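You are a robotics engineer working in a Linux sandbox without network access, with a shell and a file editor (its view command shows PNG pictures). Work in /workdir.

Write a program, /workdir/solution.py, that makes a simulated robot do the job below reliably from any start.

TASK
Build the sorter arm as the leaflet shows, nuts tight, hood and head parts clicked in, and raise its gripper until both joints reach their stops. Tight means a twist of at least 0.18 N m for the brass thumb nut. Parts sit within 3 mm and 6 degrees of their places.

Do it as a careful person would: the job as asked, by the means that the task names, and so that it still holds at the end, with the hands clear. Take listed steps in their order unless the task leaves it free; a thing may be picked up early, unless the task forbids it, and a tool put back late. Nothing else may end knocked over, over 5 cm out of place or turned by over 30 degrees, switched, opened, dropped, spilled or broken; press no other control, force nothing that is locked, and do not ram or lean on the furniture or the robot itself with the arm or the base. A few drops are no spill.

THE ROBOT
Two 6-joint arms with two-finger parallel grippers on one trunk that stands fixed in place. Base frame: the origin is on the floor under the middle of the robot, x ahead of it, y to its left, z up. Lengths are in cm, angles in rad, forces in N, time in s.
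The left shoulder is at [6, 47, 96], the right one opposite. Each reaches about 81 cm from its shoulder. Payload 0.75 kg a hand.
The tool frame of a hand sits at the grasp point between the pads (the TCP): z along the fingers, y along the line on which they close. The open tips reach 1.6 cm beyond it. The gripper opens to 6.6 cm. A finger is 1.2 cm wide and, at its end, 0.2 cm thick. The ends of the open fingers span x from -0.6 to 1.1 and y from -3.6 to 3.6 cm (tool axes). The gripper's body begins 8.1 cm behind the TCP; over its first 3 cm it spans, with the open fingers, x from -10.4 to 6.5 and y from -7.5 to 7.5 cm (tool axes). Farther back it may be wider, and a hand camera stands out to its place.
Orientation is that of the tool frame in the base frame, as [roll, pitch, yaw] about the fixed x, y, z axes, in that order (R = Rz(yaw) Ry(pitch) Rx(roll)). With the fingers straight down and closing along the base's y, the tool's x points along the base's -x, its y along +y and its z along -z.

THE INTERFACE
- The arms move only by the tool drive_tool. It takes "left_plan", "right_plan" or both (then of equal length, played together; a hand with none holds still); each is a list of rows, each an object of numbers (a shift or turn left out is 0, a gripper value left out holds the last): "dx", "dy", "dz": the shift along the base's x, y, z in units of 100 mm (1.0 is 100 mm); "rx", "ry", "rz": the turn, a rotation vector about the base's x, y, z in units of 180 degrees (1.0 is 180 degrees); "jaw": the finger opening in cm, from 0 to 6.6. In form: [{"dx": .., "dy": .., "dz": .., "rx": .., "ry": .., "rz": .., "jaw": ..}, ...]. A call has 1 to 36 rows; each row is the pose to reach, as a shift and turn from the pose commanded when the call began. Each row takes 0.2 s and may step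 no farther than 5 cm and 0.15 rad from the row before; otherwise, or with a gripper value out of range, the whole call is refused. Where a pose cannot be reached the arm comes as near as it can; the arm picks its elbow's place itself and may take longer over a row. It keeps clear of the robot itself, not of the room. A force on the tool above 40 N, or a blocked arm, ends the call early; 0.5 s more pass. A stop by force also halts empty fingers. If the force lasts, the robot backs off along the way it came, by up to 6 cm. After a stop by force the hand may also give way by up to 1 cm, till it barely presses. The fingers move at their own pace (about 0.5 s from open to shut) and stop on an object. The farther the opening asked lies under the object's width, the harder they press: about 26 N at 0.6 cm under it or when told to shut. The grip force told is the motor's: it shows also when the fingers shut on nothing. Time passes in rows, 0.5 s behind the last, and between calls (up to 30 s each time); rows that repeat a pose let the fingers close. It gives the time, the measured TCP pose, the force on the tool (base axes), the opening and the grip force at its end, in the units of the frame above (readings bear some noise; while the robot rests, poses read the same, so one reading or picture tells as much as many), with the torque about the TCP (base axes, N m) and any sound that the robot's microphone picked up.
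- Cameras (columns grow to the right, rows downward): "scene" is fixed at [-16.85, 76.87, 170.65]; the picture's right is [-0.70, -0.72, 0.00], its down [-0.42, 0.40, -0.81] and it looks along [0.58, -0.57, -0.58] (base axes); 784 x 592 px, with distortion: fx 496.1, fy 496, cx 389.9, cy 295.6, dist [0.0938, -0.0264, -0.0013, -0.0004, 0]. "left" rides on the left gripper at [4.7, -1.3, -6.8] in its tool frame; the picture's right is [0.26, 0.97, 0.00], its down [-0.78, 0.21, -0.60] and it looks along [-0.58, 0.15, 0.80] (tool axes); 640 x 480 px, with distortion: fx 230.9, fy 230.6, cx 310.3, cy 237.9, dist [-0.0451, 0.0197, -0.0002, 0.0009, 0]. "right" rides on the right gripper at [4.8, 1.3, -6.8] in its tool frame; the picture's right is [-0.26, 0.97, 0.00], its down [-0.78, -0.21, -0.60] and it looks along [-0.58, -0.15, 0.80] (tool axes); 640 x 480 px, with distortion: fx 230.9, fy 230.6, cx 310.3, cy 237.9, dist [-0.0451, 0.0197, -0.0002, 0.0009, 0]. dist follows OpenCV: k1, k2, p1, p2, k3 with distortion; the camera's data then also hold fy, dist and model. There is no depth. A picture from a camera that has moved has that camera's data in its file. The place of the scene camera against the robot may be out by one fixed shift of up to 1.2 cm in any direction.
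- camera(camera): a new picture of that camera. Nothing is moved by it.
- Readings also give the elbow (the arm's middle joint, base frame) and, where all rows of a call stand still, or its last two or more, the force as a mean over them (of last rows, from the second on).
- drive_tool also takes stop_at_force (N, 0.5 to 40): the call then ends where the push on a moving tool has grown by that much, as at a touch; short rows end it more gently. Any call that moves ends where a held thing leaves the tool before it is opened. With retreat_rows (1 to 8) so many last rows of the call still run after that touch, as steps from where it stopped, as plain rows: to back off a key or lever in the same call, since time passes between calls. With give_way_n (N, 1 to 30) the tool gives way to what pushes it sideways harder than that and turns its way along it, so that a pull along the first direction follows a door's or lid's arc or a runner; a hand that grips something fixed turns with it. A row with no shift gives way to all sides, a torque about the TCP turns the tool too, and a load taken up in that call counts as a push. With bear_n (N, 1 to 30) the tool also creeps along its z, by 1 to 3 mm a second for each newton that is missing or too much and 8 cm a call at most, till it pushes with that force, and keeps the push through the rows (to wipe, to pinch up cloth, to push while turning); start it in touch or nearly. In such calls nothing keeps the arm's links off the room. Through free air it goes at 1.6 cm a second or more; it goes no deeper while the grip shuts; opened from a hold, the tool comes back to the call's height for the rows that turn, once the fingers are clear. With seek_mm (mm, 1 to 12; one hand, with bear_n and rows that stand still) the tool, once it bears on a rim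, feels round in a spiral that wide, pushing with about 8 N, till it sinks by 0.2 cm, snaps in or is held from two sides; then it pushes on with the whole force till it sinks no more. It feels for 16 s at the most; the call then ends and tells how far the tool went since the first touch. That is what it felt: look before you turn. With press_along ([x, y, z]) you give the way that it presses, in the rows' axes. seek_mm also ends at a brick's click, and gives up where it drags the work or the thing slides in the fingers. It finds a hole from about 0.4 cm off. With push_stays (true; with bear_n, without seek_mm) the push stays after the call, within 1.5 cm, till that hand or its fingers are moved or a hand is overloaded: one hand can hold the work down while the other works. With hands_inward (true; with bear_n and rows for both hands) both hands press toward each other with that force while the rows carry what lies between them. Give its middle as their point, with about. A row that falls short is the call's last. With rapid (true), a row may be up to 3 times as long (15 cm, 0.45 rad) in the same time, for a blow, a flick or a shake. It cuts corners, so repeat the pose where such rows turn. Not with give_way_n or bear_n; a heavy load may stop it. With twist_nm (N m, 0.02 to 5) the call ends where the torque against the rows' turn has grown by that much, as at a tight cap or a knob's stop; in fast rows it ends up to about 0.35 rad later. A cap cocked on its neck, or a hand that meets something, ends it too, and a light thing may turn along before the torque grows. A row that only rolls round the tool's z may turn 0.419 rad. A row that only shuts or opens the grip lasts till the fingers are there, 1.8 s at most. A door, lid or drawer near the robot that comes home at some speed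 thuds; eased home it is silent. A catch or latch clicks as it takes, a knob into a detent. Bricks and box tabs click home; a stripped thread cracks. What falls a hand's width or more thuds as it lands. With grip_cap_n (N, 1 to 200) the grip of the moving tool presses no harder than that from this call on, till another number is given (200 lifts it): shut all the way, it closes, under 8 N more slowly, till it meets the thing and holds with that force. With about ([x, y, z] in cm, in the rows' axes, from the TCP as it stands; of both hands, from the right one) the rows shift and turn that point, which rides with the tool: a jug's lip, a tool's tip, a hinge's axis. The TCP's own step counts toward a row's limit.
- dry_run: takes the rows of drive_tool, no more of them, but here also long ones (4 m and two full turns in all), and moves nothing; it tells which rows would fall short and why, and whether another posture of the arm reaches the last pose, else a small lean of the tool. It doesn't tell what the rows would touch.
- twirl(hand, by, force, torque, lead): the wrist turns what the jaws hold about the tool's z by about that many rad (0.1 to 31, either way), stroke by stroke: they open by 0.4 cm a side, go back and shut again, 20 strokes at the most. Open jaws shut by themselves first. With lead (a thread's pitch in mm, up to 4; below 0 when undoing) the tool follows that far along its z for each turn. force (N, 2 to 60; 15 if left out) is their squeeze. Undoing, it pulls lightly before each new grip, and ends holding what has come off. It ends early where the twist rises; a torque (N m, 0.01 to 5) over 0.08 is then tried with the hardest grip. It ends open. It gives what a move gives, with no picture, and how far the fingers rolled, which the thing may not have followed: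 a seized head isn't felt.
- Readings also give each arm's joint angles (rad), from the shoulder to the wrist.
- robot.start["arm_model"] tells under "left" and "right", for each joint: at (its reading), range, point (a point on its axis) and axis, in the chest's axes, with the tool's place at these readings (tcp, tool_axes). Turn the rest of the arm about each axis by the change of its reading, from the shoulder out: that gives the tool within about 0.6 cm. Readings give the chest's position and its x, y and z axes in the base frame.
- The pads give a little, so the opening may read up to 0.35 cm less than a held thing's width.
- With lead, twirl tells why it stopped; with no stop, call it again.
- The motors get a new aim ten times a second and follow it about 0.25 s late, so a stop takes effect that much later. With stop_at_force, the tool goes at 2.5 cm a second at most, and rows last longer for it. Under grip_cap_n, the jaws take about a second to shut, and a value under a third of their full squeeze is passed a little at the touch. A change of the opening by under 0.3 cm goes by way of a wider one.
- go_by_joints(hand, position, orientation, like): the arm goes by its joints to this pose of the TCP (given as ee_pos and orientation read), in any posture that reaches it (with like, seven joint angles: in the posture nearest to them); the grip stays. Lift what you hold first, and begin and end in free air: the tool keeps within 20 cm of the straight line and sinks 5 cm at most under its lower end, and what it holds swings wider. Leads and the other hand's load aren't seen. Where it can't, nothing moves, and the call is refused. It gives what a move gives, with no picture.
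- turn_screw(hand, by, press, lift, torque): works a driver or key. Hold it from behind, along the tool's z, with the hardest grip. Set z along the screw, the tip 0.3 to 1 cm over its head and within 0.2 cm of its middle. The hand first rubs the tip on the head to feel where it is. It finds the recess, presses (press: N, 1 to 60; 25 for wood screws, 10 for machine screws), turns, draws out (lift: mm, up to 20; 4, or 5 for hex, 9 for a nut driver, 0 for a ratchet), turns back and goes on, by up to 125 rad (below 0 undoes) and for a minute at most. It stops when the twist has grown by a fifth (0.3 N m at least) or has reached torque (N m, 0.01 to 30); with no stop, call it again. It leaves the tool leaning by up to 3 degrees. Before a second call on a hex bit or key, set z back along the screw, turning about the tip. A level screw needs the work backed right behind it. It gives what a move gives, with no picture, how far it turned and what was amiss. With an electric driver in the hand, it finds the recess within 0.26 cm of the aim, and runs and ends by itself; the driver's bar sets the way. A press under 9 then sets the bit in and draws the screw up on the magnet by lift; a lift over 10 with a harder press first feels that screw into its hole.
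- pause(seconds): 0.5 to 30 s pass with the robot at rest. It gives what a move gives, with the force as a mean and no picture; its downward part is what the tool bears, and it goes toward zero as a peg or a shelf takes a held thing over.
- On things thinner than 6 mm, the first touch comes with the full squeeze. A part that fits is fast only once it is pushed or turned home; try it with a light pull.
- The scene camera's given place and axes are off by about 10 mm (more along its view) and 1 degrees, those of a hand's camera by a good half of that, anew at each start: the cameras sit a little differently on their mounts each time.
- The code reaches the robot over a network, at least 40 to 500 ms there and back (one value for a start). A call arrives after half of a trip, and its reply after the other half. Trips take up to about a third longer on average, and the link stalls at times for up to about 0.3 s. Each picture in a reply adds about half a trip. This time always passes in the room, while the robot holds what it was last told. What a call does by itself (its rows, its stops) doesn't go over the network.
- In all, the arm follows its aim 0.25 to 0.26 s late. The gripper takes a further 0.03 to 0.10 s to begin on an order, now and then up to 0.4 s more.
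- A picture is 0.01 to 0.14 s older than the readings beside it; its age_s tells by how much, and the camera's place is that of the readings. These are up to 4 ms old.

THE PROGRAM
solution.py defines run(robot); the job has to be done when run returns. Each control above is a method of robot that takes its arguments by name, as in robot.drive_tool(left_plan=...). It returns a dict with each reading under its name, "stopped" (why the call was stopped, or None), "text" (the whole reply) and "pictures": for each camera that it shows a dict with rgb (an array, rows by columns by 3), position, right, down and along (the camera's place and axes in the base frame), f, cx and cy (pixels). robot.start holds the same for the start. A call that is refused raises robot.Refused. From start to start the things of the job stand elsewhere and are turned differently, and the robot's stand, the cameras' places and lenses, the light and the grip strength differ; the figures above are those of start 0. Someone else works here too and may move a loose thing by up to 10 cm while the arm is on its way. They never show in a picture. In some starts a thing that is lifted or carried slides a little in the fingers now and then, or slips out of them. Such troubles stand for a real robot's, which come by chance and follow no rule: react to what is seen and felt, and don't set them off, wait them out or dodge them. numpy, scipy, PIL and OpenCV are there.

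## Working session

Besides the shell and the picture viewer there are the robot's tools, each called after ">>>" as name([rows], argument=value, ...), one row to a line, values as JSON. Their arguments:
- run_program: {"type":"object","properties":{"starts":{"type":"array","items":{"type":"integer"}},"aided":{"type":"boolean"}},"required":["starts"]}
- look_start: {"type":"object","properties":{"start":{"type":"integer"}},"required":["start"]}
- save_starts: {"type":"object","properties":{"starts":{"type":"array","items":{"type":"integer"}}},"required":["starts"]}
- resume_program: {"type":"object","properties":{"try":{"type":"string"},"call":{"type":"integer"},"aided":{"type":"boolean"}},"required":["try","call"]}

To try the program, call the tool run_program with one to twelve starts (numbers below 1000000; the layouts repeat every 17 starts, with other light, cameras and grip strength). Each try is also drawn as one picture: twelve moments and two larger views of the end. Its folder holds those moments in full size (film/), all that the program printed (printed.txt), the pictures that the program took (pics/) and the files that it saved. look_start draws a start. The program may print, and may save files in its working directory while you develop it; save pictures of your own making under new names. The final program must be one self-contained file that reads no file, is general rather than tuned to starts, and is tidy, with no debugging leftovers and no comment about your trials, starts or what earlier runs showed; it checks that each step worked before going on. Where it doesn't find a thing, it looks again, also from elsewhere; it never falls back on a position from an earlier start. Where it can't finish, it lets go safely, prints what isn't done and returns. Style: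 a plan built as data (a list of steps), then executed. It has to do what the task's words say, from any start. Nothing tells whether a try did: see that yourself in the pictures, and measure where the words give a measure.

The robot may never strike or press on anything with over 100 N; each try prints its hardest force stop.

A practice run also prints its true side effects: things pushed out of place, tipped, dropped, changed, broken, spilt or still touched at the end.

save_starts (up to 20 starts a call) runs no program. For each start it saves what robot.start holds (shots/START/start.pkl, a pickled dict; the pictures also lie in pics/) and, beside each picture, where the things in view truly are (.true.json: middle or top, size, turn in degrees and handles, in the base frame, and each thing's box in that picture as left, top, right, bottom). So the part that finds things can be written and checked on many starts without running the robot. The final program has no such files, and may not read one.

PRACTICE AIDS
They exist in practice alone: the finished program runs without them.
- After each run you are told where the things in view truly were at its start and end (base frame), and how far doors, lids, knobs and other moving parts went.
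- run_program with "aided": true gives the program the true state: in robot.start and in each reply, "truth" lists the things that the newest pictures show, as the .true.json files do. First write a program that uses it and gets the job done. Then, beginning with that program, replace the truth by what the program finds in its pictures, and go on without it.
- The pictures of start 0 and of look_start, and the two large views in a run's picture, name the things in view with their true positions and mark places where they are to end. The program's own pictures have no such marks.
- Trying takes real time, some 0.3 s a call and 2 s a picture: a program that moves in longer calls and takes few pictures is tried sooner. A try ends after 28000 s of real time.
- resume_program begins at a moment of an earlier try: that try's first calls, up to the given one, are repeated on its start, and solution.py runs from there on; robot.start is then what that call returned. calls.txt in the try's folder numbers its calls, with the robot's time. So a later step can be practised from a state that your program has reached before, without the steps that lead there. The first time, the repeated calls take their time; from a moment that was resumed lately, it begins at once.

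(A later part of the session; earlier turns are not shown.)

```bash
cd /workdir; cat src/d_vision.py src/e_arm.py
```

```text
# ---------------------------------------------------------------- pictures and model fitting

def ramp(value, zero, one):
    return np.clip((value - zero) / (one - zero), 0, 1)


def darkness(light):
    return ramp(np.log(light + 0.03), 0.2, -2.0)


def golden(warm, sunny):
    return ramp(sunny, 0.20, 0.90) * ramp(warm, 0.58, 0.38) * ramp(warm, -0.45, -0.20)


# How much a colour looks like a material, from warm = log(R/G), sunny = log(G/B) and light (the desk: 0, 0, 1).
LOOKS = {
    ORANGE: lambda warm, sunny, light: ramp(warm, 0.17, 0.68) * ramp(sunny, 0.15, 0.55),
    BRASS: lambda warm, sunny, light: golden(warm, sunny) * ramp(light, 0.1, 0.6),
    KNURL: lambda warm, sunny, light: golden(warm, sunny),
    YELLOW: lambda warm, sunny, light: golden(warm, sunny) * ramp(light, 0.1, 0.4),
    RED: lambda warm, sunny, light: ramp(warm, 0.35, 0.80) * ramp(sunny, 0.90, 0.50),
    BLUE: lambda warm, sunny, light: ramp(sunny, -0.25, -0.65) * ramp(warm, 0.0, -0.20),
    GREEN: lambda warm, sunny, light: ramp(warm, -0.20, -0.65) * ramp(sunny, -0.15, 0.15),
    BLACK: lambda warm, sunny, light: ramp(np.log(light + 0.03), -0.35, -2.0) * ramp(np.hypot(warm, sunny), 1.05, 0.7),
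    HOLE: lambda warm, sunny, light: 1.3 * darkness(light),
    WHITE: lambda warm, sunny, light: ramp(light, 0.40, 0.75) * ramp(np.hypot(warm, sunny), 0.45, 0.25),
    GLASS: lambda warm, sunny, light: ramp(warm, -0.03, -0.10) * ramp(light, 0.2, 0.3) * ramp(np.hypot(warm, sunny), 0.75, 0.55),
}


class Picture:
    """Geometry works in the camera's frame and in ideal picture coordinates (x/z, y/z)."""

    def __init__(self, data, tint=None):
        self.rgb = cv2.GaussianBlur(data['rgb'].astype(np.float32), (0, 0), 0.6)
        self.focal = float(data['f'])
        self.matrix = np.array([[data['f'], 0, data['cx']], [0, data.get('fy', data['f']), data['cy']], [0, 0, 1.0]])
        self.distortion = np.array(data.get('dist', np.zeros(5)), float)
        self.size = np.array(self.rgb.shape[1::-1])
        red, green, blue = np.moveaxis(np.log(self.rgb + 8), 2, 0)
        bright = self.rgb.max(2)
        warm, sunny, level = red - green, green - blue, np.percentile(bright[::4, ::4], 85)
        if tint is None:
            desk = (bright > 0.6 * level) & (bright < 245) & (np.hypot(warm, sunny) < 0.55)
            tint = (np.median(warm[desk]), np.median(sunny[desk])) if desk.any() else (0, 0)
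        self.tint = tint
        burnt = self.rgb > 248
        if level > 248:
            gains = np.exp([tint[0] + tint[1], tint[1], 0])
            level = np.percentile((self.rgb[::4, ::4] * gains.max() / gains).max(2), 85)

        def untinted(ratio, cast, above, below):
            return np.where(np.where(ratio < cast, burnt[..., above], burnt[..., below]), np.float32(0), ratio - np.float32(cast))

        self.colours = untinted(warm, tint[0], 0, 1), untinted(sunny, tint[1], 1, 2), bright / np.float32(level)
        self.maps = {}

    def looks(self, material):
        if material not in self.maps:
            self.maps[material] = LOOKS[material](*self.colours).astype(np.float32)
        return self.maps[material]

    def pixels(self, ideal):
        x, y = ideal[..., 0], ideal[..., 1]
        k1, k2, p1, p2, k3 = self.distortion
        r2 = np.minimum(x * x + y * y, 5.0)
        gain = 1 + r2 * (k1 + r2 * (k2 + r2 * k3))
        x, y = x * gain + 2 * p1 * x * y + p2 * (r2 + 2 * x * x), y * gain + p1 * (r2 + 2 * y * y) + 2 * p2 * x * y
        return np.stack([x * self.matrix[0, 0] + self.matrix[0, 2], y * self.matrix[1, 1] + self.matrix[1, 2]], -1)

    def rays(self, pixels):
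        ideal = cv2.undistortPoints(np.asarray(pixels, float).reshape(-1, 1, 2), self.matrix, self.distortion)
        return rays_of(ideal.reshape(-1, 2))

    def shows(self, points, margin=4):
        at = self.pixels(ideal_of(points))
        return (points[:, 2] > 1) & ((at >= margin) & (at <= self.size - 1 - margin)).all(1)


def ideal_of(points):
    return points[:, :2] / np.maximum(points[:, 2:], 1e-3)


def rays_of(ideal):
    return unit(np.c_[ideal, np.ones(len(ideal))])


def sample(image, pixels):
    pixels = pixels.astype(np.float32)
    return cv2.remap(image, pixels[..., 0], pixels[..., 1], cv2.INTER_LINEAR, borderMode=cv2.BORDER_REPLICATE)


class Outline:
    """Points on the visible edges of a posed solid, with the material on either side of each."""

    def __init__(self, picture, solid, frame, others=(), spacing=3.0):
        edges = solid.edges
        a, b = solid.corners[edges[:, 0]], solid.corners[edges[:, 1]]
        eye = inv(frame)[:3, 3]
        first, second = [((eye - a) * solid.normals[edges[:, k]]).sum(1) > 0 for k in (2, 3)]
        a, b = apply(frame, a), apply(frame, b)
        usable = np.where(edges[:, 5] > 0, first != second, first | second)
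        counts = np.linalg.norm(ideal_of(a) - ideal_of(b), axis=1) * picture.focal / spacing
        counts = np.minimum(counts + (np.arange(len(counts)) * 0.618) % 1, 90).astype(int) * usable
        edge = np.repeat(np.arange(len(edges)), counts)
        share = (np.arange(len(edge)) - (np.cumsum(counts) - counts)[edge] + 0.5) / counts[edge]
        points = a[edge] + (b - a)[edge] * share[:, None]
        side = unit(np.cross(points, (b - a)[edge]))
        outward = (solid.normals[edges[edge, 2]] + solid.normals[edges[edge, 3]]) @ frame[:3, :3].T
        side *= np.where((side * outward).sum(1) < 0, -1, 1)[:, None]
        keep = np.flatnonzero(picture.shows(points))
        ideal, normal = ideal_of(points[keep]), unit(side[keep, :2])
        step = normal * 1.3 / picture.focal
        depth, material, which = (v.reshape(3, -1) for v in cast_all(
            [(solid, frame), *others], rays_of(np.r_[ideal, ideal - step, ideal + step])))
        limit = np.linalg.norm(points[keep], axis=1) - 0.08
        covered = ((which[1:] > 0) & (depth[1:] < limit - 0.3)).any(0) | (material[1:] == FINGER).any(0) & (solid.materials[0] != FINGER)
        good = (depth[0] > limit) & ~covered & (material[1] != material[2]) & (material[1:] != PLAIN).all(0)
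        good = np.flatnonzero(good)
        good = np.delete(good, cKDTree(ideal[good]).query_pairs(0.55 * spacing / picture.focal, output_type='ndarray')[:, 1])
        keep = keep[good]
        self.edge, self.share, self.normal = edge[keep], share[keep], normal[good]
        self.points = apply(inv(frame), points[keep])
        self.inner, self.outer = (np.where(m == FINGER, BLACK, m) for m in material[1:, good])
        self.telling = np.isin(self.inner, list(LOOKS)).astype(int) + np.isin(self.outer, list(LOOKS))
        self.telling[(self.inner == WHITE) & (self.outer == NOTHING) | (self.inner + self.outer == BRASS + KNURL) & np.isin(self.inner, (BRASS, KNURL))] = 0

    def contrast(self, picture, pixels):
        """Inner material's look minus outer material's look at rows of pixels, a row for each point."""
        result = np.zeros(pixels.shape[:2], np.float32)
        for material in set(self.inner) | set(self.outer):
            if material in LOOKS:
                sign = (self.inner == material).astype(int) - (self.outer == material)
                rows = np.flatnonzero(sign * self.telling)
                if len(rows):
                    result[rows] += sign[rows, None] * sample(picture.looks(material), pixels[rows])
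        return result / np.maximum(self.telling, 1)[:, None]

    def measure(self, picture, frame, reach):
        """Offset (px) along each normal of the edge in the picture, and how good a match that edge is."""
        ideal = ideal_of(apply(frame, self.points))
        steps = np.arange(-reach - 2, reach + 3)
        pixels = picture.pixels(ideal[:, None] + self.normal[:, None] * steps[:, None] / picture.focal)
        colour = sample(picture.rgb, pixels)
        slope = np.linalg.norm(colour[:, 2:] - colour[:, :-2], axis=2)
        before, here, after = slope[:, :-2], slope[:, 1:-1], slope[:, 2:]
        contrast = self.contrast(picture, pixels)
        match = np.clip(1.5 * (contrast[:, :-4] - contrast[:, 4:]), 0, 1)
        match[self.telling == 0] = 0.3 if reach <= 3 else 0.15 if reach <= 6 else 0
        quality = match * ramp(here / (colour[:, 2:-2].max(2) + 60), 0.03, 0.11) * ((here >= before) & (here > after))
        best = (quality * np.exp(-0.7 * (steps[2:-2] / reach) ** 2)).argmax(1)
        rows = np.arange(len(best))
        before, here, after = before[rows, best], here[rows, best], after[rows, best]
        fraction = np.clip(0.5 * (after - before) / np.maximum(2 * here - before - after, 1e-3), -0.5, 0.5)
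        return best - reach + fraction, quality[rows, best]

    def best_shift(self, picture, frame, reach, step=2):
        """The shift in the picture (px) at which the materials match best, and the mean match there."""
        axis = np.arange(-reach, reach + 1, step)
        shifts = np.stack(np.meshgrid(axis, axis), -1).reshape(-1, 2)
        ideal = ideal_of(apply(frame, self.points))
        sides = [self.contrast(picture, picture.pixels(ideal + self.normal * k / picture.focal)[:, None] + shifts) for k in (-2, 2)]
        score = (sides[0] - sides[1]).sum(0) / max(np.count_nonzero(self.telling), 1)
        best = (score * (1 - 0.1 * (shifts ** 2).sum(1) / reach ** 2)).argmax()
        return shifts[best], float(score[best])


class Fit:
    """Fits a solid's pose in the camera's frame. The pose may leave the guess by a step (shift, turn) taken
    in the frame hinge, with the given standard deviations."""

    def __init__(self, picture, solid, guess, hinge, spread, others=(), search=0, reaches=(6, 4, 3, 2), spacing=3.0, start=np.zeros(6)):
        self.guess, self.hinge, self.step = guess, hinge, start
        self.prior = np.diag(1 / np.array(spread, float) ** 2)
        self.frame, self.information = self.placed(), self.prior
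        self.count = self.found = self.score = self.merit = self.evidence = 0
        if search:
            outline = Outline(picture, solid, self.frame, others, 1.5 * spacing)
            if np.count_nonzero(outline.telling) < 8:
                return
            shift, _ = outline.best_shift(picture, self.frame, search, 2 if search <= 24 else 3)
            self.solve(picture, outline, outline.normal @ shift, 0.2 * (outline.telling > 0), 20.0)
        for reach in reaches:
            self.outline = outline = Outline(picture, solid, self.frame, others, spacing)
            if len(outline.points) < 6:
                return
            offset, quality = outline.measure(picture, self.frame, reach)
            self.agree = (np.abs(self.solve(picture, outline, offset, quality, 0.3 * reach)) < 1.1) * ramp(quality, 0.05, 0.4)
        telling = outline.telling > 0
        self.count, self.found = np.count_nonzero(telling), float(self.agree[telling].sum())
        self.score = self.found / max(self.count, 1)
        self.merit = (self.found + self.agree[~telling].sum()) / max(self.count + 0.6 * np.count_nonzero(~telling), 1)
        self.evidence = self.agree.sum() - 0.4 * self.count - 0.25 * np.count_nonzero(~telling) - self.step @ self.prior @ self.step

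    def placed(self):
        return self.hinge @ pose(self.step[:3], rot(self.step[3:])) @ inv(self.hinge) @ self.guess

    def solve(self, picture, outline, offset, weight, tolerance):
        target = (ideal_of(apply(self.frame, outline.points)) * outline.normal).sum(1) * picture.focal + offset
        axes = self.hinge[:3, :3]
        for turn in range(5):
            points = apply(self.frame, outline.points)
            along = (ideal_of(points) * outline.normal).sum(1)
            error = target - along * picture.focal
            rate = np.c_[outline.normal, -along] * (picture.focal / points[:, 2:])
            arm = points - apply(self.hinge, self.step[:3])
            slopes = np.c_[rate @ axes, np.cross(arm, rate) @ axes]
            weighted = slopes.T * (0.6 * weight / (1 + (error / (tolerance * max(1, 3 - turn))) ** 2) ** 2)
            self.information = weighted @ slopes + self.prior
            change = np.linalg.solve(self.information, weighted @ error - self.prior @ self.step)
            self.step = np.r_[self.step[:3] + change[:3], rotvec(rot(change[3:]) @ rot(self.step[3:]))]
            self.frame = self.placed()
        return error - slopes @ change

    def doubt(self, point):
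        """Standard deviation, along the hinge's axes, of a point given in the camera's frame."""
        arm = apply(inv(self.hinge), point) - self.step[:3]
        slopes = np.c_[np.eye(3), np.cross(np.eye(3), arm).T]
        return np.sqrt(np.diag(slopes @ np.linalg.inv(self.information) @ slopes.T))


# ---------------------------------------------------------------- the arms

class Trouble(Exception):
    """A step didn't go as planned."""


class Arm:
    """One arm. Poses are those of the true fingers; errors holds what the joint readings leave out:
    six joint offsets, a shift of the shoulder and a shift of the tool."""

    MAX_STRETCH, MAX_BIAS = 60.25, np.array([0.35, 0.35, 0.45, 0.02, 0.02, 0.02])

    def __init__(self, robot, side):
        self.robot, self.side = robot, side
        self.sign = 1 if side == 'left' else -1
        self.chain = Chain((6, 47 * self.sign, 96), -self.sign)
        self.errors = np.zeros(12)
        self.held = self.grasp = self.in_hand = self.gripped = None
        self.bias, self.clicks = np.zeros(6), 0
        self.take(robot.start)
        self.aim = self.order = self.sense = self.command = None
        data = robot.start['pictures'][side]
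        left, _, right = np.linalg.svd(np.array([data['right'], data['down'], data['along']], float).T)
        self.mount = inv(self.reading) @ pose(data['position'], left @ right)
        self.relax()

    def take(self, reply):
        def value(name):
            return reply[f'{self.side}_{name}']
        self.reply = reply
        self.reading = pose(value('ee_pos'), Rotation.from_euler('xyz', value('orientation')).as_matrix())
        self.angles = self.chain.inverse(self.reading, np.array(value('joint angles'))[[0, 1, 3, 4, 5, 6]])
        self.gap, self.force = value('finger_gap'), np.array(value('wrist_force'))
        self.twist = -float(self.reading[:3, 2] @ value('torque'))
        heard = str(reply.get('heard'))
        self.clicks += heard.count('snap') - heard.count('pop')

    def hold(self, part, grasp, in_hand):
        self.held, self.grasp, self.in_hand, self.gripped = part, grasp, in_hand, in_hand

    def relax(self, angles=None):
        """Lets the arm rest where it is (or at these angles) without pushing, and fixes the commanded pose there."""
        self.aim, self.sense = self.angles if angles is None else angles, np.zeros(6)
        self.order = self.order_for(self.aim)
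        self.command = self.pose_for(self.order)
        try:
            self.take(self.robot.go_by_joints(
                hand=self.side, position=self.command[:3, 3].tolist(), like=self.reply[f'{self.side}_joint angles'],
                orientation=Rotation.from_matrix(self.command[:3, :3]).as_euler('xyz').tolist()))
            fixed = not self.reply['stopped']
        except self.robot.Refused:
            fixed = False
        if not fixed:
            self.command = self.reading

    def order_for(self, angles):
        """The joint order that brings the readings to these angles, against sag and friction."""
        reach = norm((self.chain.links(angles)[1][3] - self.chain.shoulder)[:2])
        friction = np.array([0.0022, 0.003 + 0.00024 * reach, 0.006, 0.002, 0.0025, 0.0025])
        order = angles + friction * self.sense - (0, 0.00042 * reach, 0.008 + 0.006 * ramp(angles[2], 1.1, 0.7), 0, 0, 0)
        order[2] = max(order[2], ELBOW_SKEW + 0.06)
        return order

    def tool_at(self, angles, errors=None):
        errors = self.errors if errors is None else errors
        return shifted(self.chain.forward(angles + errors[:6]), errors[6:9]) @ pose(errors[9:])

    @property
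    def tool(self):
        return self.tool_at(self.angles)

    def angles_for(self, tool):
        """The readings at which the fingers have this pose, or None if it is out of reach."""
        tool = shifted(tool @ pose(-self.errors[9:]), -self.errors[6:9])
        angles = self.chain.inverse(tool) - self.errors[:6]
        bend = angles[2] - ELBOW_SKEW
        inside = (angles > JOINT_LOW).all() and (angles < JOINT_HIGH).all() and angles[4] > 0.15 and bend > 0.13
        return angles if inside and self.chain.stretch(tool) < self.MAX_STRETCH else None

    def pose_for(self, order):
        return nudged(self.chain.forward(order), self.bias)

    def rows_through(self, orders, pace):
        """Poses that lead through the joint orders in steps of at most pace (cm)."""
        poses, last = [], self.order
        for order in orders:
            for count in itertools.count(1):
                leg = [self.pose_for(q) for q in np.linspace(last, order, count + 1)]
                steps = [difference(b, a) for a, b in zip(leg, leg[1:])]
                if all(norm(step[:3]) < pace and norm(step[3:]) < min(0.125, 0.06 * pace) for step in steps):
                    break
            poses += leg[1:]
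            last = order
        return poses

    def send(self, poses, jaw=None, **options):
        """Plays the poses; gives the reason if the robot stopped on the way."""
        for first in range(0, len(poses), 36):
            rows = []
            for goal in poses[first:first + 36]:
                step = difference(goal, self.command) / (10, 10, 10, math.pi, math.pi, math.pi)
                rows.append(dict(zip(('dx', 'dy', 'dz', 'rx', 'ry', 'rz'), step.tolist()), **({} if jaw is None else {'jaw': jaw})))
            self.take(self.robot.drive_tool(**{self.side + '_plan': rows}, **options))
            self.command = goal
            stopped = self.reply['stopped'] or 'hand out of reach' in self.reply['text'] and f'the {self.side} arm fell short'
            if stopped:
                self.relax()
                return stopped
        return None

    def follow(self, path, pace=3.0, free=True, jaw=None, **options):
        """Drives the readings along a path of joint angles. In free air the remaining error is learnt."""
        orders = []
        for angles in path:
            self.sense = np.where(np.abs(angles - self.aim) > 0.0015, np.sign(angles - self.aim), self.sense)
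            self.aim = angles
            orders.append(self.order_for(angles))
        poses = self.rows_through(orders, pace)
        self.order = orders[-1]
        stopped = self.send(poses + poses[-1:], jaw, **options)
        if free and not stopped and self.force[2] > 13:
            self.relax()
            return f'something is in the way of the {self.side} hand'
        if free and not stopped:
            error = np.clip(difference(self.reading, self.chain.forward(self.aim)), -self.MAX_BIAS, self.MAX_BIAS)
            self.bias = np.clip(self.bias - 0.45 * error, -self.MAX_BIAS, self.MAX_BIAS)
        return stopped

    def line(self, *goals):
        """Joint angles along straight lines from the aim through the goals."""
        path, last = [], self.tool_at(self.aim)
        for goal in goals:
            step = difference(goal, last)
            count = int(max(norm(step[:3]) / 1.2, norm(step[3:]) / 0.1)) + 1
            path += [self.angles_for(nudged(last, step * (k + 1) / count)) for k in range(count)]
            last = goal
        if path[-1] is None:
            raise Trouble(f'the {self.side} arm does not reach')
        return [angles for angles in path if angles is not None]

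    def glide(self, *goals, pace=1.25, **options):
        return self.follow(self.line(*goals), pace, **options)

    def aloft(self, tool, back=0.0):
        """Joint angles for the tool, drawn toward the shoulder by back or as far as its reach asks."""
        inward = unit((self.chain.shoulder - tool[:3, 3]) * (1, 1, 0))
        postures = (self.angles_for(shifted(tool, distance * inward)) for distance in np.arange(back, 40, 0.3))
        return next((angles for angles in postures if angles is not None), None)

    def rise(self, height):
        angles = self.aloft(raised(self.tool, height))
        if angles is None:
            raise Trouble(f'the {self.side} arm does not reach')
        return self.glide(self.tool_at(angles))

    def settle(self, goal, tolerance=0.08, tries=3):
        """Comes down on the goal again and again, so that friction acts alike, till the fingers are there."""
        for _ in range(tries):
            error = difference(self.tool, goal)
            if norm(error[:2]) < tolerance and abs(error[2]) < 2.5 * tolerance and norm(error[3:]) < 0.15 * tolerance:
                break
            top = raised(goal, 1.0)
            top = top if self.angles_for(top) is not None else goal
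            stopped = self.glide(top, goal)
            if stopped:
                raise Trouble(stopped)

    def touch_down(self, goal, deepest):
        """Goes down, from a little above the goal's height to deepest below it, till something bears the hand."""
        unloaded = self.force[2]
        for depth in np.arange(0, deepest + 0.3, 0.4):
            stopped = self.glide(raised(goal, -depth), pace=0.6, free=False)
            lag = self.tool[2, 3] - goal[2, 3] + depth
            if stopped or lag > 0.7 or lag > 0.1 and self.force[2] > unloaded + 3:
                return True
        return False

    @property
    def rolled(self):
        return self.chain.sign * self.aim[5]

    def roll(self, angle, rest=2, **options):
        """Turns the last joint alone (above 0: clockwise as the hand sees it)."""
        count = int(abs(angle) / 0.4) + 1
        poses = [self.command @ pose(axes=rot_z(angle * (k + 1) / count)) for k in range(count)]
        step = np.array([0, 0, 0, 0, 0, self.chain.sign * angle])
        self.aim, self.order = self.aim + step, self.order + step
        return self.send(poses + poses[-1:] * rest, **options)

    def grip(self, jaw, squeeze=200):
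        self.send([self.command] * 3, float(min(jaw, WIDE_OPEN)), grip_cap_n=squeeze)


class Calibration:
    """A Kalman filter over both arms' errors and the base's place (x, y, z, yaw), fed with sightings of the base."""

    ARM_SPREAD = [0.02, 0.02, 0.02, 0.05, 0.05, 0.05, 0.5, 0.5, 0.5, 0.1, 0.1, 0.1]
    WOBBLE = np.array([0.08, 0.08, 0.08, 0.003, 0.003, 0.003])

    def __init__(self, arms):
        self.arms = arms
        self.state = np.r_[arms[0].errors, arms[1].errors, 0, 0, DESK + FEET, 0]
        self.covariance = np.diag(np.r_[self.ARM_SPREAD, self.ARM_SPREAD, 1, 1, 0.1, 1] ** 2)

    def base(self, state=None):
        x, y, z, yaw = (self.state if state is None else state)[24:]
        return pose((x, y, z), rot_z(yaw))

    def restart_base(self, frame):
        for index, value, spread in ((24, frame[0, 3], 10), (25, frame[1, 3], 10), (27, yaw_of(frame), 0.5)):
            self.state[index] = value
            self.covariance[index] = self.covariance[:, index] = 0
            self.covariance[index, index] = spread ** 2

    def loosen_base(self, distance):
        self.covariance[24:, 24:] += np.diag((distance * np.array([1, 1, 0, 0.06])) ** 2)

    def update(self, arm, angles, fit):
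        """Takes in a fit of the base; gives the likeliest pose of the base in that camera's frame."""
        first = 12 * self.arms.index(arm)

        def sighted(values):
            eye = arm.tool_at(angles, values[first:first + 12]) @ pose(values[28:31], rot(values[31:])) @ arm.mount
            return inv(eye) @ self.base(values[:28])

        def misfit(values):
            return difference(inv(fit.hinge) @ sighted(values) @ inv(fit.frame) @ fit.hinge, np.eye(4))

        start = values = np.r_[self.state, np.zeros(6)]
        covariance = np.diag(np.r_[np.zeros(24), 0.02, 0.02, 0, 0.0005, self.WOBBLE] ** 2)
        covariance[:28, :28] += self.covariance
        for _ in range(3):
            error = misfit(values)
            slopes = np.array([(misfit(values + 1e-5 * axis) - error) / 1e-5 for axis in np.eye(34)]).T
            gain = covariance @ slopes.T @ np.linalg.inv(slopes @ covariance @ slopes.T + 4 * np.linalg.inv(fit.information))
            values = start - gain @ (error + slopes @ (start - values))
        self.state, self.covariance = values[:28], (covariance - gain @ slopes @ covariance)[:28, :28]
        for number, each in enumerate(self.arms):
            each.errors = self.state[12 * number:12 * number + 12]
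        return sighted(values)
```

```bash
cd /workdir; cat src/f_world.py
```

```text
# ---------------------------------------------------------------- what is on the desk

HALF_TURN, PINCH = pose(axes=rot_z(math.pi)), pose((0, 0, 1.0))


@dataclass(eq=False)
class Thing:
    solid: Solid
    frame: np.ndarray
    kind: Kind = None
    seat: Seat = None
    sureness: float = 0.0
    surprises: int = 0


def clearance(solid, frame, things, within=2.5):
    return min([within] + [gap_between(solid, inv(thing.frame) @ frame, thing.solid, within) for thing in things])


def tipped_over(kind, frame, turn):
    """The part's pose after that turn about its core."""
    return pose(apply(frame, kind.core), rot(turn) @ frame[:3, :3]) @ pose(-kind.core)


def levelled(kind, frame):
    return tipped_over(kind, frame, np.cross(frame[:3, 2], UP) / np.sinc(tilt_of(frame) / math.pi))


class View:
    """A hand camera's picture, with the arm's readings at that moment."""

    def __init__(self, arm, data, tint):
        self.arm, self.angles, self.gap = arm, arm.angles, round(arm.gap, 2)
        self.picture = Picture(data, tint)

    @property
    def eye(self):
        return self.arm.tool_at(self.angles) @ self.arm.mount

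    def blockers(self, things=()):
        into = inv(self.eye)
        return [(fingers(self.gap), inv(self.arm.mount))] + [(thing.solid, into @ thing.frame) for thing in things]

    def onto(self, pixels, height):
        """Where the pixels' rays meet a level plane."""
        eye = self.eye
        rays = self.picture.rays(pixels) @ eye[:3, :3].T
        return eye[:3, 3] + rays * ((height - eye[2, 3]) / np.minimum(rays[:, 2:], -1e-3))


def fit_mount(view):
    """The camera's place on the hand, from the outline of the fingers."""
    mount = view.arm.mount
    fits = [Fit(view.picture, fingers(view.gap), inv(shifted(mount, (x, 0, z))), inv(mount), [0.6] * 3 + [0.005] * 3,
                search=36, reaches=(12, 10, 8, 5, 3)) for x in (-0.4, 0.4) for z in (-0.7, 0, 0.7)]
    return max(fits, key=lambda fit: fit.score)


def base_guesses(view, count=8):
    """Places on the desk at which the base's orange pieces would best cover the picture's orange."""
    orange = cv2.GaussianBlur(view.picture.looks(ORANGE), (0, 0), 5)
    orange = np.minimum(orange, 0.3) - 0.5 * np.minimum(cv2.GaussianBlur(orange, (0, 0), 18), 0.3)
    marks = np.array([middle for middle, material in zip(BASE.middles, BASE.materials) if material == ORANGE])
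    marks = np.r_[marks, rectangle((PAD_X - 2, PAD_X + 2), (FRONT_Y - 1, FRONT_Y + 1), 1.9)]
    places = np.array([(x, y, DESK + FEET) for x in np.arange(25, 66, 1.2) for y in np.arange(-25, 32, 1.2)])
    into, found = inv(view.eye), []
    for yaw in np.arange(0, 360, 6) * DEG:
        points = apply(into, (places[:, None] + marks @ rot_z(yaw).T).reshape(-1, 3))
        pixels = view.picture.pixels(ideal_of(points)).reshape(len(places), -1, 2)
        scores = (sample(orange, pixels) * view.picture.shows(points).reshape(len(places), -1)).sum(1)
        found += [(scores[k], pose(places[k], rot_z(yaw))) for k in np.argsort(-scores)[:12]]
    guesses = []
    for _, frame in sorted(found, key=lambda item: -item[0]):
        if all(norm(difference(frame, other) * (1, 1, 1, 0, 0, 12)) > 2.4 for other in guesses):
            guesses.append(frame)
            if len(guesses) == count:
                break
    return guesses


def blobs(view, colour, blockers, threshold):
    """Middle (px) and area (px) of each patch of that colour which the known things don't explain."""
    look = cv2.GaussianBlur(view.picture.looks(colour), (0, 0), 1.0)
    mask = cv2.morphologyEx((look > threshold).astype(np.uint8), cv2.MORPH_OPEN, np.ones((3, 3), np.uint8))
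    rows, columns = np.nonzero(mask[::2, ::2])
    if len(rows):
        known = np.zeros(mask[::2, ::2].shape, np.uint8)
        known[rows, columns] = cast_all(blockers, view.picture.rays(2 * np.c_[columns, rows]))[2] >= 0
        mask[cv2.dilate(cv2.resize(known, mask.shape[::-1], interpolation=cv2.INTER_NEAREST), np.ones((7, 7), np.uint8)) > 0] = 0
    mask = cv2.morphologyEx(mask, cv2.MORPH_CLOSE, np.ones((5, 5), np.uint8))
    _, _, stats, middles = cv2.connectedComponentsWithStats(mask)
    return [(middle, stat[4]) for middle, stat in zip(middles[1:], stats[1:]) if stat[4] >= 20]


def fit_loose(view, kind, frame, blockers, spread, search=0, reaches=(4, 3, 2), start=np.zeros(6)):
    """Fits a part that lies about; spread is along and about the desk's axes. Gives the fit and the part's pose."""
    eye = view.eye
    hinge = inv(eye) @ pose(apply(frame, kind.core))
    distance = norm(hinge[:3, 3])
    fit = Fit(view.picture, kind.solid, inv(eye) @ frame, hinge, spread, blockers, search, reaches, min(3.0, max(1.5, 45 / distance)), start)
    return fit, eye @ fit.frame


def turn_fits(view, kind, pixel, floor, blockers, keep=3):
    """The best fits of a part that stands upright on the floor behind that pixel, turned in any way."""
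    eye, trials = view.eye, []
    place = view.onto(pixel, floor + kind.core[2])[0]
    distance = norm(place - eye[:3, 3])
    search = int(min(24, 300 / distance))
    for yaw in np.arange(0, 360 / kind.folds, 15) * DEG:
        frame = pose(place, rot_z(yaw)) @ pose(-kind.core)
        outline = Outline(view.picture, kind.solid, inv(eye) @ frame, blockers, 110 / distance)
        if np.count_nonzero(outline.telling) > 8:
            trials.append((outline.best_shift(view.picture, inv(eye) @ frame, search)[1], frame))
    trials.sort(key=lambda trial: -trial[0])
    return [fit_loose(view, kind, frame, blockers, [2, 2, 0.4, 0.04, 0.04, 0.3], search, (4, 3, 3, 2)) for _, frame in trials[:keep]]


def colour_lead(view, solid, frames, blockers):
    """How much better (-1 to 1) the first of two poses explains the colours where the two would look different."""
    frames = [inv(view.eye) @ frame for frame in frames]
    corners = view.picture.pixels(ideal_of(np.concatenate([apply(frame, solid.corners) for frame in frames])))
    low, high = np.clip([corners.min(0), corners.max(0)], 0, view.picture.size - 1)
    pixels = np.stack(np.meshgrid(*np.linspace(low, high, 60).T), -1).reshape(-1, 2)
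    rays = view.picture.rays(pixels)
    materials = [np.where(which == 0, material, NOTHING) for _, material, which in (cast_all([(solid, frame), *blockers], rays) for frame in frames)]
    differ = materials[0] != materials[1]
    matches = np.full((2, len(pixels)), 0.5)
    for colour in LOOKS.keys() & set(solid.materials):
        look = np.minimum(sample(view.picture.looks(colour), pixels[None])[0], 1)
        matches = np.where(np.equal(materials, colour), look, matches)
    return float((matches[0] - matches[1])[differ].sum() / (np.count_nonzero(differ) + 40))


class Bench:
    """The robot's arms and all that is known about the things in front of them."""

    def __init__(self, robot):
        self.robot = robot
        self.arms = [Arm(robot, 'left'), Arm(robot, 'right')]
        self.calibration = Calibration(self.arms)
        self.tints = {'left': [], 'right': []}
        self.base = Thing(BASE, self.calibration.base())
        self.parts, self.mistakes, self.setbacks = [], [], []
        self.landmarks, self.shares = BASE, np.zeros(2)

    @property
    def desk(self):
        return self.calibration.base()[2, 3] - FEET

    @property
    def clicks(self):
        return sum(arm.clicks for arm in self.arms)

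    def loose(self, kind):
        return [part for part in self.parts if part.kind is kind and not part.seat]

    def part_in(self, seat):
        return next((part for part in self.parts if part.seat is seat), None)

    def grudge(self, arm, line):
        """The cost of doing something again with an arm and a direction that met with trouble in this step."""
        return 0.7 * sum(failed is arm and line @ other > 0.9 for failed, other in self.setbacks)

    def missing(self):
        return [kind for kind in KINDS.values() if sum(part.kind is kind for part in self.parts) < kind.number]

    def look(self, arm, wide=False):
        """Takes a picture. Wide ones, which mostly show the desk, tell the camera's colour cast."""
        data, tints = self.robot.camera(camera=arm.side)['pictures'][arm.side], self.tints[arm.side]
        view = View(arm, data, None if wide or not tints else np.median(tints, axis=0))
        if wide:
            tints.append(view.picture.tint)
        if arm.held:
            arm.held.frame = arm.tool @ arm.in_hand
        mark('look')  # dev
        return view

    def move_base(self, frame):
        for part in self.parts:
            if part.seat:
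                part.frame = frame @ inv(self.base.frame) @ part.frame
        self.base.frame = frame

    def renew_landmarks(self):
        """The parts that are in place help to find the base."""
        seated = [part for part in self.parts if part.seat and part.kind.colour != GLASS]
        self.landmarks = Solid(self.base.solid.pieces + [
            piece for part in seated for piece in moved(inv(self.base.frame) @ part.frame, part.solid.pieces)])

    def move_joints(self, shares):
        """Takes the kit's arm, with the parts in its head, to be raised by these shares of its joints' ranges."""
        base = self.base.frame
        for part in filter(None, map(self.part_in, HEAD_POCKETS)):
            part.frame = base @ lifted(shares)[1] @ inv(base @ lifted(self.shares)[1]) @ part.frame
        self.shares, self.base.solid = shares, base_solid(shares)
        self.renew_landmarks()

    def sight_head(self, view):
        """Finds how far the kit's arm is raised; gives the head's distance from its end position (infinite if it isn't seen)."""
        base = inv(view.eye) @ self.base.frame
        head = Solid(forearm_pieces() + [piece for seat in HEAD_POCKETS if self.part_in(seat)
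                                         for piece in moved(seat.frame, KINDS[seat.kind].solid.pieces)])

        def fit_at(shares):
            guess = base @ lifted(np.array(shares))[1]
            return Fit(view.picture, head, guess, guess @ pose(HEAD_MIDDLE), [1.5, 0.5, 1.5, 0.01, 0.05, 0.025], view.blockers(), 27, (8, 6, 4, 3, 2))

        fit = fit_at(self.shares)
        if fit.score < 0.5:
            fit = max([fit, *map(fit_at, itertools.product(np.linspace(0, 1, 7), np.linspace(0, 1, 4)))], key=lambda each: each.evidence)
        keep('head', view, fit)  # dev
        if fit.score < 0.35 or fit.found < 15:
            return math.inf
        seen = inv(base) @ fit.frame @ pose(HEAD_MIDDLE)

        def misfit(shares):
            return difference(seen, lifted(np.array(shares))[1] @ pose(HEAD_MIDDLE))[[0, 2, 4]] * (1, 1, 8)

        self.move_joints(np.array(min(itertools.product(np.linspace(0, 1, 41), repeat=2), key=lambda shares: norm(misfit(shares)))))
        note(' head', fit.score, fit.found, self.shares * JOINT_RANGES / DEG, misfit((1, 1)), joints_now())  # dev
        return norm(misfit((1, 1)) * (0.3, 1, 0.5))

    def accept_base(self, view, fit):
        sighted = self.calibration.update(view.arm, view.angles, fit)
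        self.move_base(view.eye @ sighted)

    def search_base(self, view):
        """Looks for the base anywhere in the picture."""
        fits = []
        for frame in base_guesses(view):
            guess = inv(view.eye) @ frame
            fits.append(Fit(view.picture, BASE, guess, guess, [2, 2, 2, 0.08, 0.08, 0.1], view.blockers(),
                            search=10, reaches=(10, 8, 6, 5, 4, 3, 2)))
        fit = max(fits, key=lambda each: each.found)
        if fit.score < 0.4 or fit.found < 50:
            return None
        self.calibration.restart_base(view.eye @ fit.frame)
        self.accept_base(view, fit)
        return fit

    def fit_base(self, view):
        """Fits the base near its known place; it looks wider only if much of it should show and doesn't."""
        guess, hinge = inv(view.eye) @ self.calibration.base(), inv(view.arm.mount)
        blockers = view.blockers([part for part in self.parts if part.kind.colour == GLASS or not part.seat])
        spread = np.array([1, 1, 1, 0.05, 0.05, 0.05])
        fit = Fit(view.picture, self.landmarks, guess, hinge, 0.25 * spread, blockers)
        for search, reaches in ((21, (10, 8, 6, 4, 3, 2)), (39, (12, 10, 8, 6, 4, 3, 2))):
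            if fit.score < 0.6 and fit.count > 80:
                wider = Fit(view.picture, self.landmarks, guess, hinge, 0.8 * spread, blockers, search, reaches)
                fit = wider if wider.score > 0.45 and wider.found > 1.15 * fit.found else fit
        keep('base', view, fit)  # dev
        return fit if max(fit.score, fit.merit - 0.08) > 0.33 and fit.found > 12 else None

    def sight_base(self, view):
        """Refines the calibration by a picture taken in free air."""
        fit = self.fit_base(view)
        if fit:
            surprise = norm(difference(view.eye @ fit.frame, self.calibration.base())[:2])
            if self.parts and surprise > 0.6:
                self.calibration.loosen_base(0.3 * surprise)
            self.accept_base(view, fit)
        return fit

    def near(self, view, place, radius, things):
        """The things that may hide something at that place."""
        eye = view.eye[:3, 3]
        line = np.linspace(eye, place, 12)
        return [thing for thing in things if thing.solid.distance(apply(inv(thing.frame), line), radius + 2).min() < radius + 2]

    def spots(self, views, colour, known, reach, threshold):
        """Patches of a colour within the working area, grouped by place: lists of (area, view, pixel)."""
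        groups = []
        for view in views:
            for pixel, area in blobs(view, colour, view.blockers(known), threshold):
                place = view.onto(pixel, self.desk + 1.8)[0]
                ahead, aside = np.abs(place - self.base.frame[:3, 3])[:2]
                size = area * (norm(place - view.eye[:3, 3]) / view.picture.focal) ** 2
                if ahead < reach and aside < reach + 49 and 0.8 < size < 70:
                    group = next((group for middle, group in groups if norm(middle - place) < 2.0), None)
                    if group is None:
                        groups.append((place, group := []))
                    group.append((area, view, pixel))
        return [(place, sorted(group, key=lambda spot: -spot[0])) for place, group in groups]

    def weigh(self, views, kind, frame, known):
        """How well a part at that pose agrees with all the views, and the pose refined by them."""
        merits, weights, steps = [0.3], [25.0], [np.zeros(6)]
        for view in views:
            core = apply(frame, kind.core)
            if view.picture.shows(apply(inv(view.eye), core[None]))[0] and norm(core - view.eye[:3, 3]) < 48:
                blockers = view.blockers(self.near(view, core, kind.radius, known))
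                fit, found = fit_loose(view, kind, frame, blockers, [0.3, 0.3, 0.3, 0.04, 0.04, 0.05], 4, (3, 2))
                merits.append(fit.merit)
                weights.append(fit.count)
                steps.append(difference(found, frame))
        step = np.average(steps, axis=0, weights=np.array(weights) * np.array(merits) ** 3)
        return np.average(merits, weights=weights), nudged(frame, step)

    def candidates(self, views, kinds, known, reach, threshold):
        """Each way to read a patch in the views as one of these kinds of part: (merit, part), the best first."""
        found = []
        for colour in {kind.colour for kind in kinds}:
            for place, group in self.spots(views, colour, known, reach, threshold):
                for kind in (kind for kind in kinds if kind.colour == colour):
                    fits = [each for _, view, pixel in group[:2] for each in turn_fits(
                        view, kind, pixel, self.desk + 0.4, view.blockers(self.near(view, place, kind.radius, known)))]
                    frames = [frame for fit, frame in sorted(fits, key=lambda each: -each[0].merit)[:4] if fit.merit > 0.35]
                    tried = []
                    for frame in frames + [frame @ HALF_TURN for frame in frames[:kind.folds == 1]]:
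                        if all(norm(difference(frame, other) * (1, 1, 1, 3, 3, 3)) > 0.7 for other in tried):
                            tried.append(frame)
                            merit, frame = self.weigh(views, kind, frame, known)
                            merit -= 0.1 * sum(other is kind and norm(at - frame[:3, 3]) < 1.5 for other, at in self.mistakes)
                            found.append((merit, Thing(kind.solid, frame, kind)))
        return sorted(found, key=lambda each: -each[0])

    def take_stock(self, views, reach=21):
        """Adds the parts that the views show and that aren't known yet; no two of them share a place on the desk."""
        for threshold in (0.5, 0.35, 0.65):
            for merit, part in self.candidates(views, self.missing(), [self.base] + self.parts, reach, threshold):
                beside = [Thing(other.solid, raised(other.frame, part.frame[2, 3] - other.frame[2, 3])) for other in self.parts]
                if merit > 0.4 and part.kind in self.missing() and clearance(part.solid, part.frame, beside) > -0.2:
                    self.parts.append(part)

    def fit_part(self, view, part, frame, slack):
        """Fits a part within about slack (cm) of that pose. It stands level unless the picture says otherwise."""
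        kind = part.kind
        others = [thing for thing in [self.base] + self.parts if thing is not part]
        blockers = view.blockers(self.near(view, apply(frame, kind.core), kind.radius, others))
        turn = 0.03 + 0.08 * slack
        starts = [np.array([0, 0, z * min(slack, 0.5), 0, 0, yaw * turn]) for z, yaw in ((0, 0), (1, 0), (-1, 0), (0, 1), (0, -1))]

        def best(guess, tipping):
            spread = [slack, slack, 0.15 + 0.3 * slack, tipping, tipping, turn]
            fits = [fit_loose(view, kind, guess, blockers, spread, 0, (4, 3, 2))]
            fits += [fit_loose(view, kind, guess, blockers, spread, int(10 + 24 * slack), (8, 6, 4, 3, 2), start) for start in starts]
            return max(fits, key=lambda each: each[0].evidence)

        fit, found = best(levelled(kind, frame), 0.012)
        guesses = [found, frame]
        if slack > 1 and fit.merit < 0.75:
            guesses += [tipped_over(kind, found, 20 * DEG * rot_z(heading)[0]) for heading in np.arange(0, 360, 60) * DEG]
        tipped, tipped_frame = max((best(guess, turn) for guess in guesses), key=lambda each: each[0].evidence)
        lead = (tipped.evidence - fit.evidence) / max(fit.count, 1)
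        if tilt_of(tipped_frame) > 2.5 * DEG and lead > (0.1 if tilt_of(frame) < 8 * DEG else -0.04):
            return tipped, tipped_frame
        return fit, found

    def sight_part(self, view, part, slack):
        fit, frame = self.fit_part(view, part, part.frame, slack)
        keep('part', view, fit)  # dev
        if fit.merit < 0.25:
            return None
        part.frame = frame
        return fit

    def check_turn(self, view, part, fit):
        """Weighs whether a part that was just sighted lies the other way round, and if so turns it in the mind."""
        if part.kind.folds == 1:
            other, frame = self.fit_part(view, part, part.frame @ HALF_TURN, 0.3)
            part.sureness += fit.evidence - other.evidence + 30 * colour_lead(view, part.solid, (part.frame, frame), view.blockers())
            note(' turn', fit.merit, other.merit, fit.evidence, other.evidence)  # dev
            if part.sureness < 0:
                part.frame, part.sureness = frame, -part.sureness
                raise Trouble('it lies the other way round')

    def sight_held(self, view):
        """Fits the part in the fingers. It stays close to how it was gripped unless the picture shows that it slid."""
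        arm, into = view.arm, inv(view.arm.mount)
        blockers = view.blockers(self.near(view, arm.held.frame[:3, 3], arm.held.kind.radius, [self.base]))

        def fit_within(search, shift, turn):
            spread = shift, 0.05, shift, min(turn, 0.03), turn, max(0.03, 0.5 * turn)
            return Fit(view.picture, arm.held.solid, into @ arm.gripped, into @ PINCH, spread, blockers, search, (8, 6, 4, 3, 2))

        fit = firm = fit_within(0, 0.15, 0.008)
        for search, shift, turn in ((0, 0.3, 0.1), (12, 0.3, 0.1), (30, 0.6, 0.25)):
            if fit.merit < (0.6 if search else 0.85):
                wider = fit_within(search, shift, turn)
                fit = wider if wider.evidence > fit.evidence + 0.1 * fit.count + 3 else fit
        keep('held', view, fit)  # dev
        fit.level = int(fit is not firm)  # dev
        if fit.merit > 0.3:
            arm.in_hand = arm.mount @ fit.frame
            arm.held.frame = arm.tool @ arm.in_hand
            if fit is not firm:
                arm.gripped = arm.in_hand
        return fit
```

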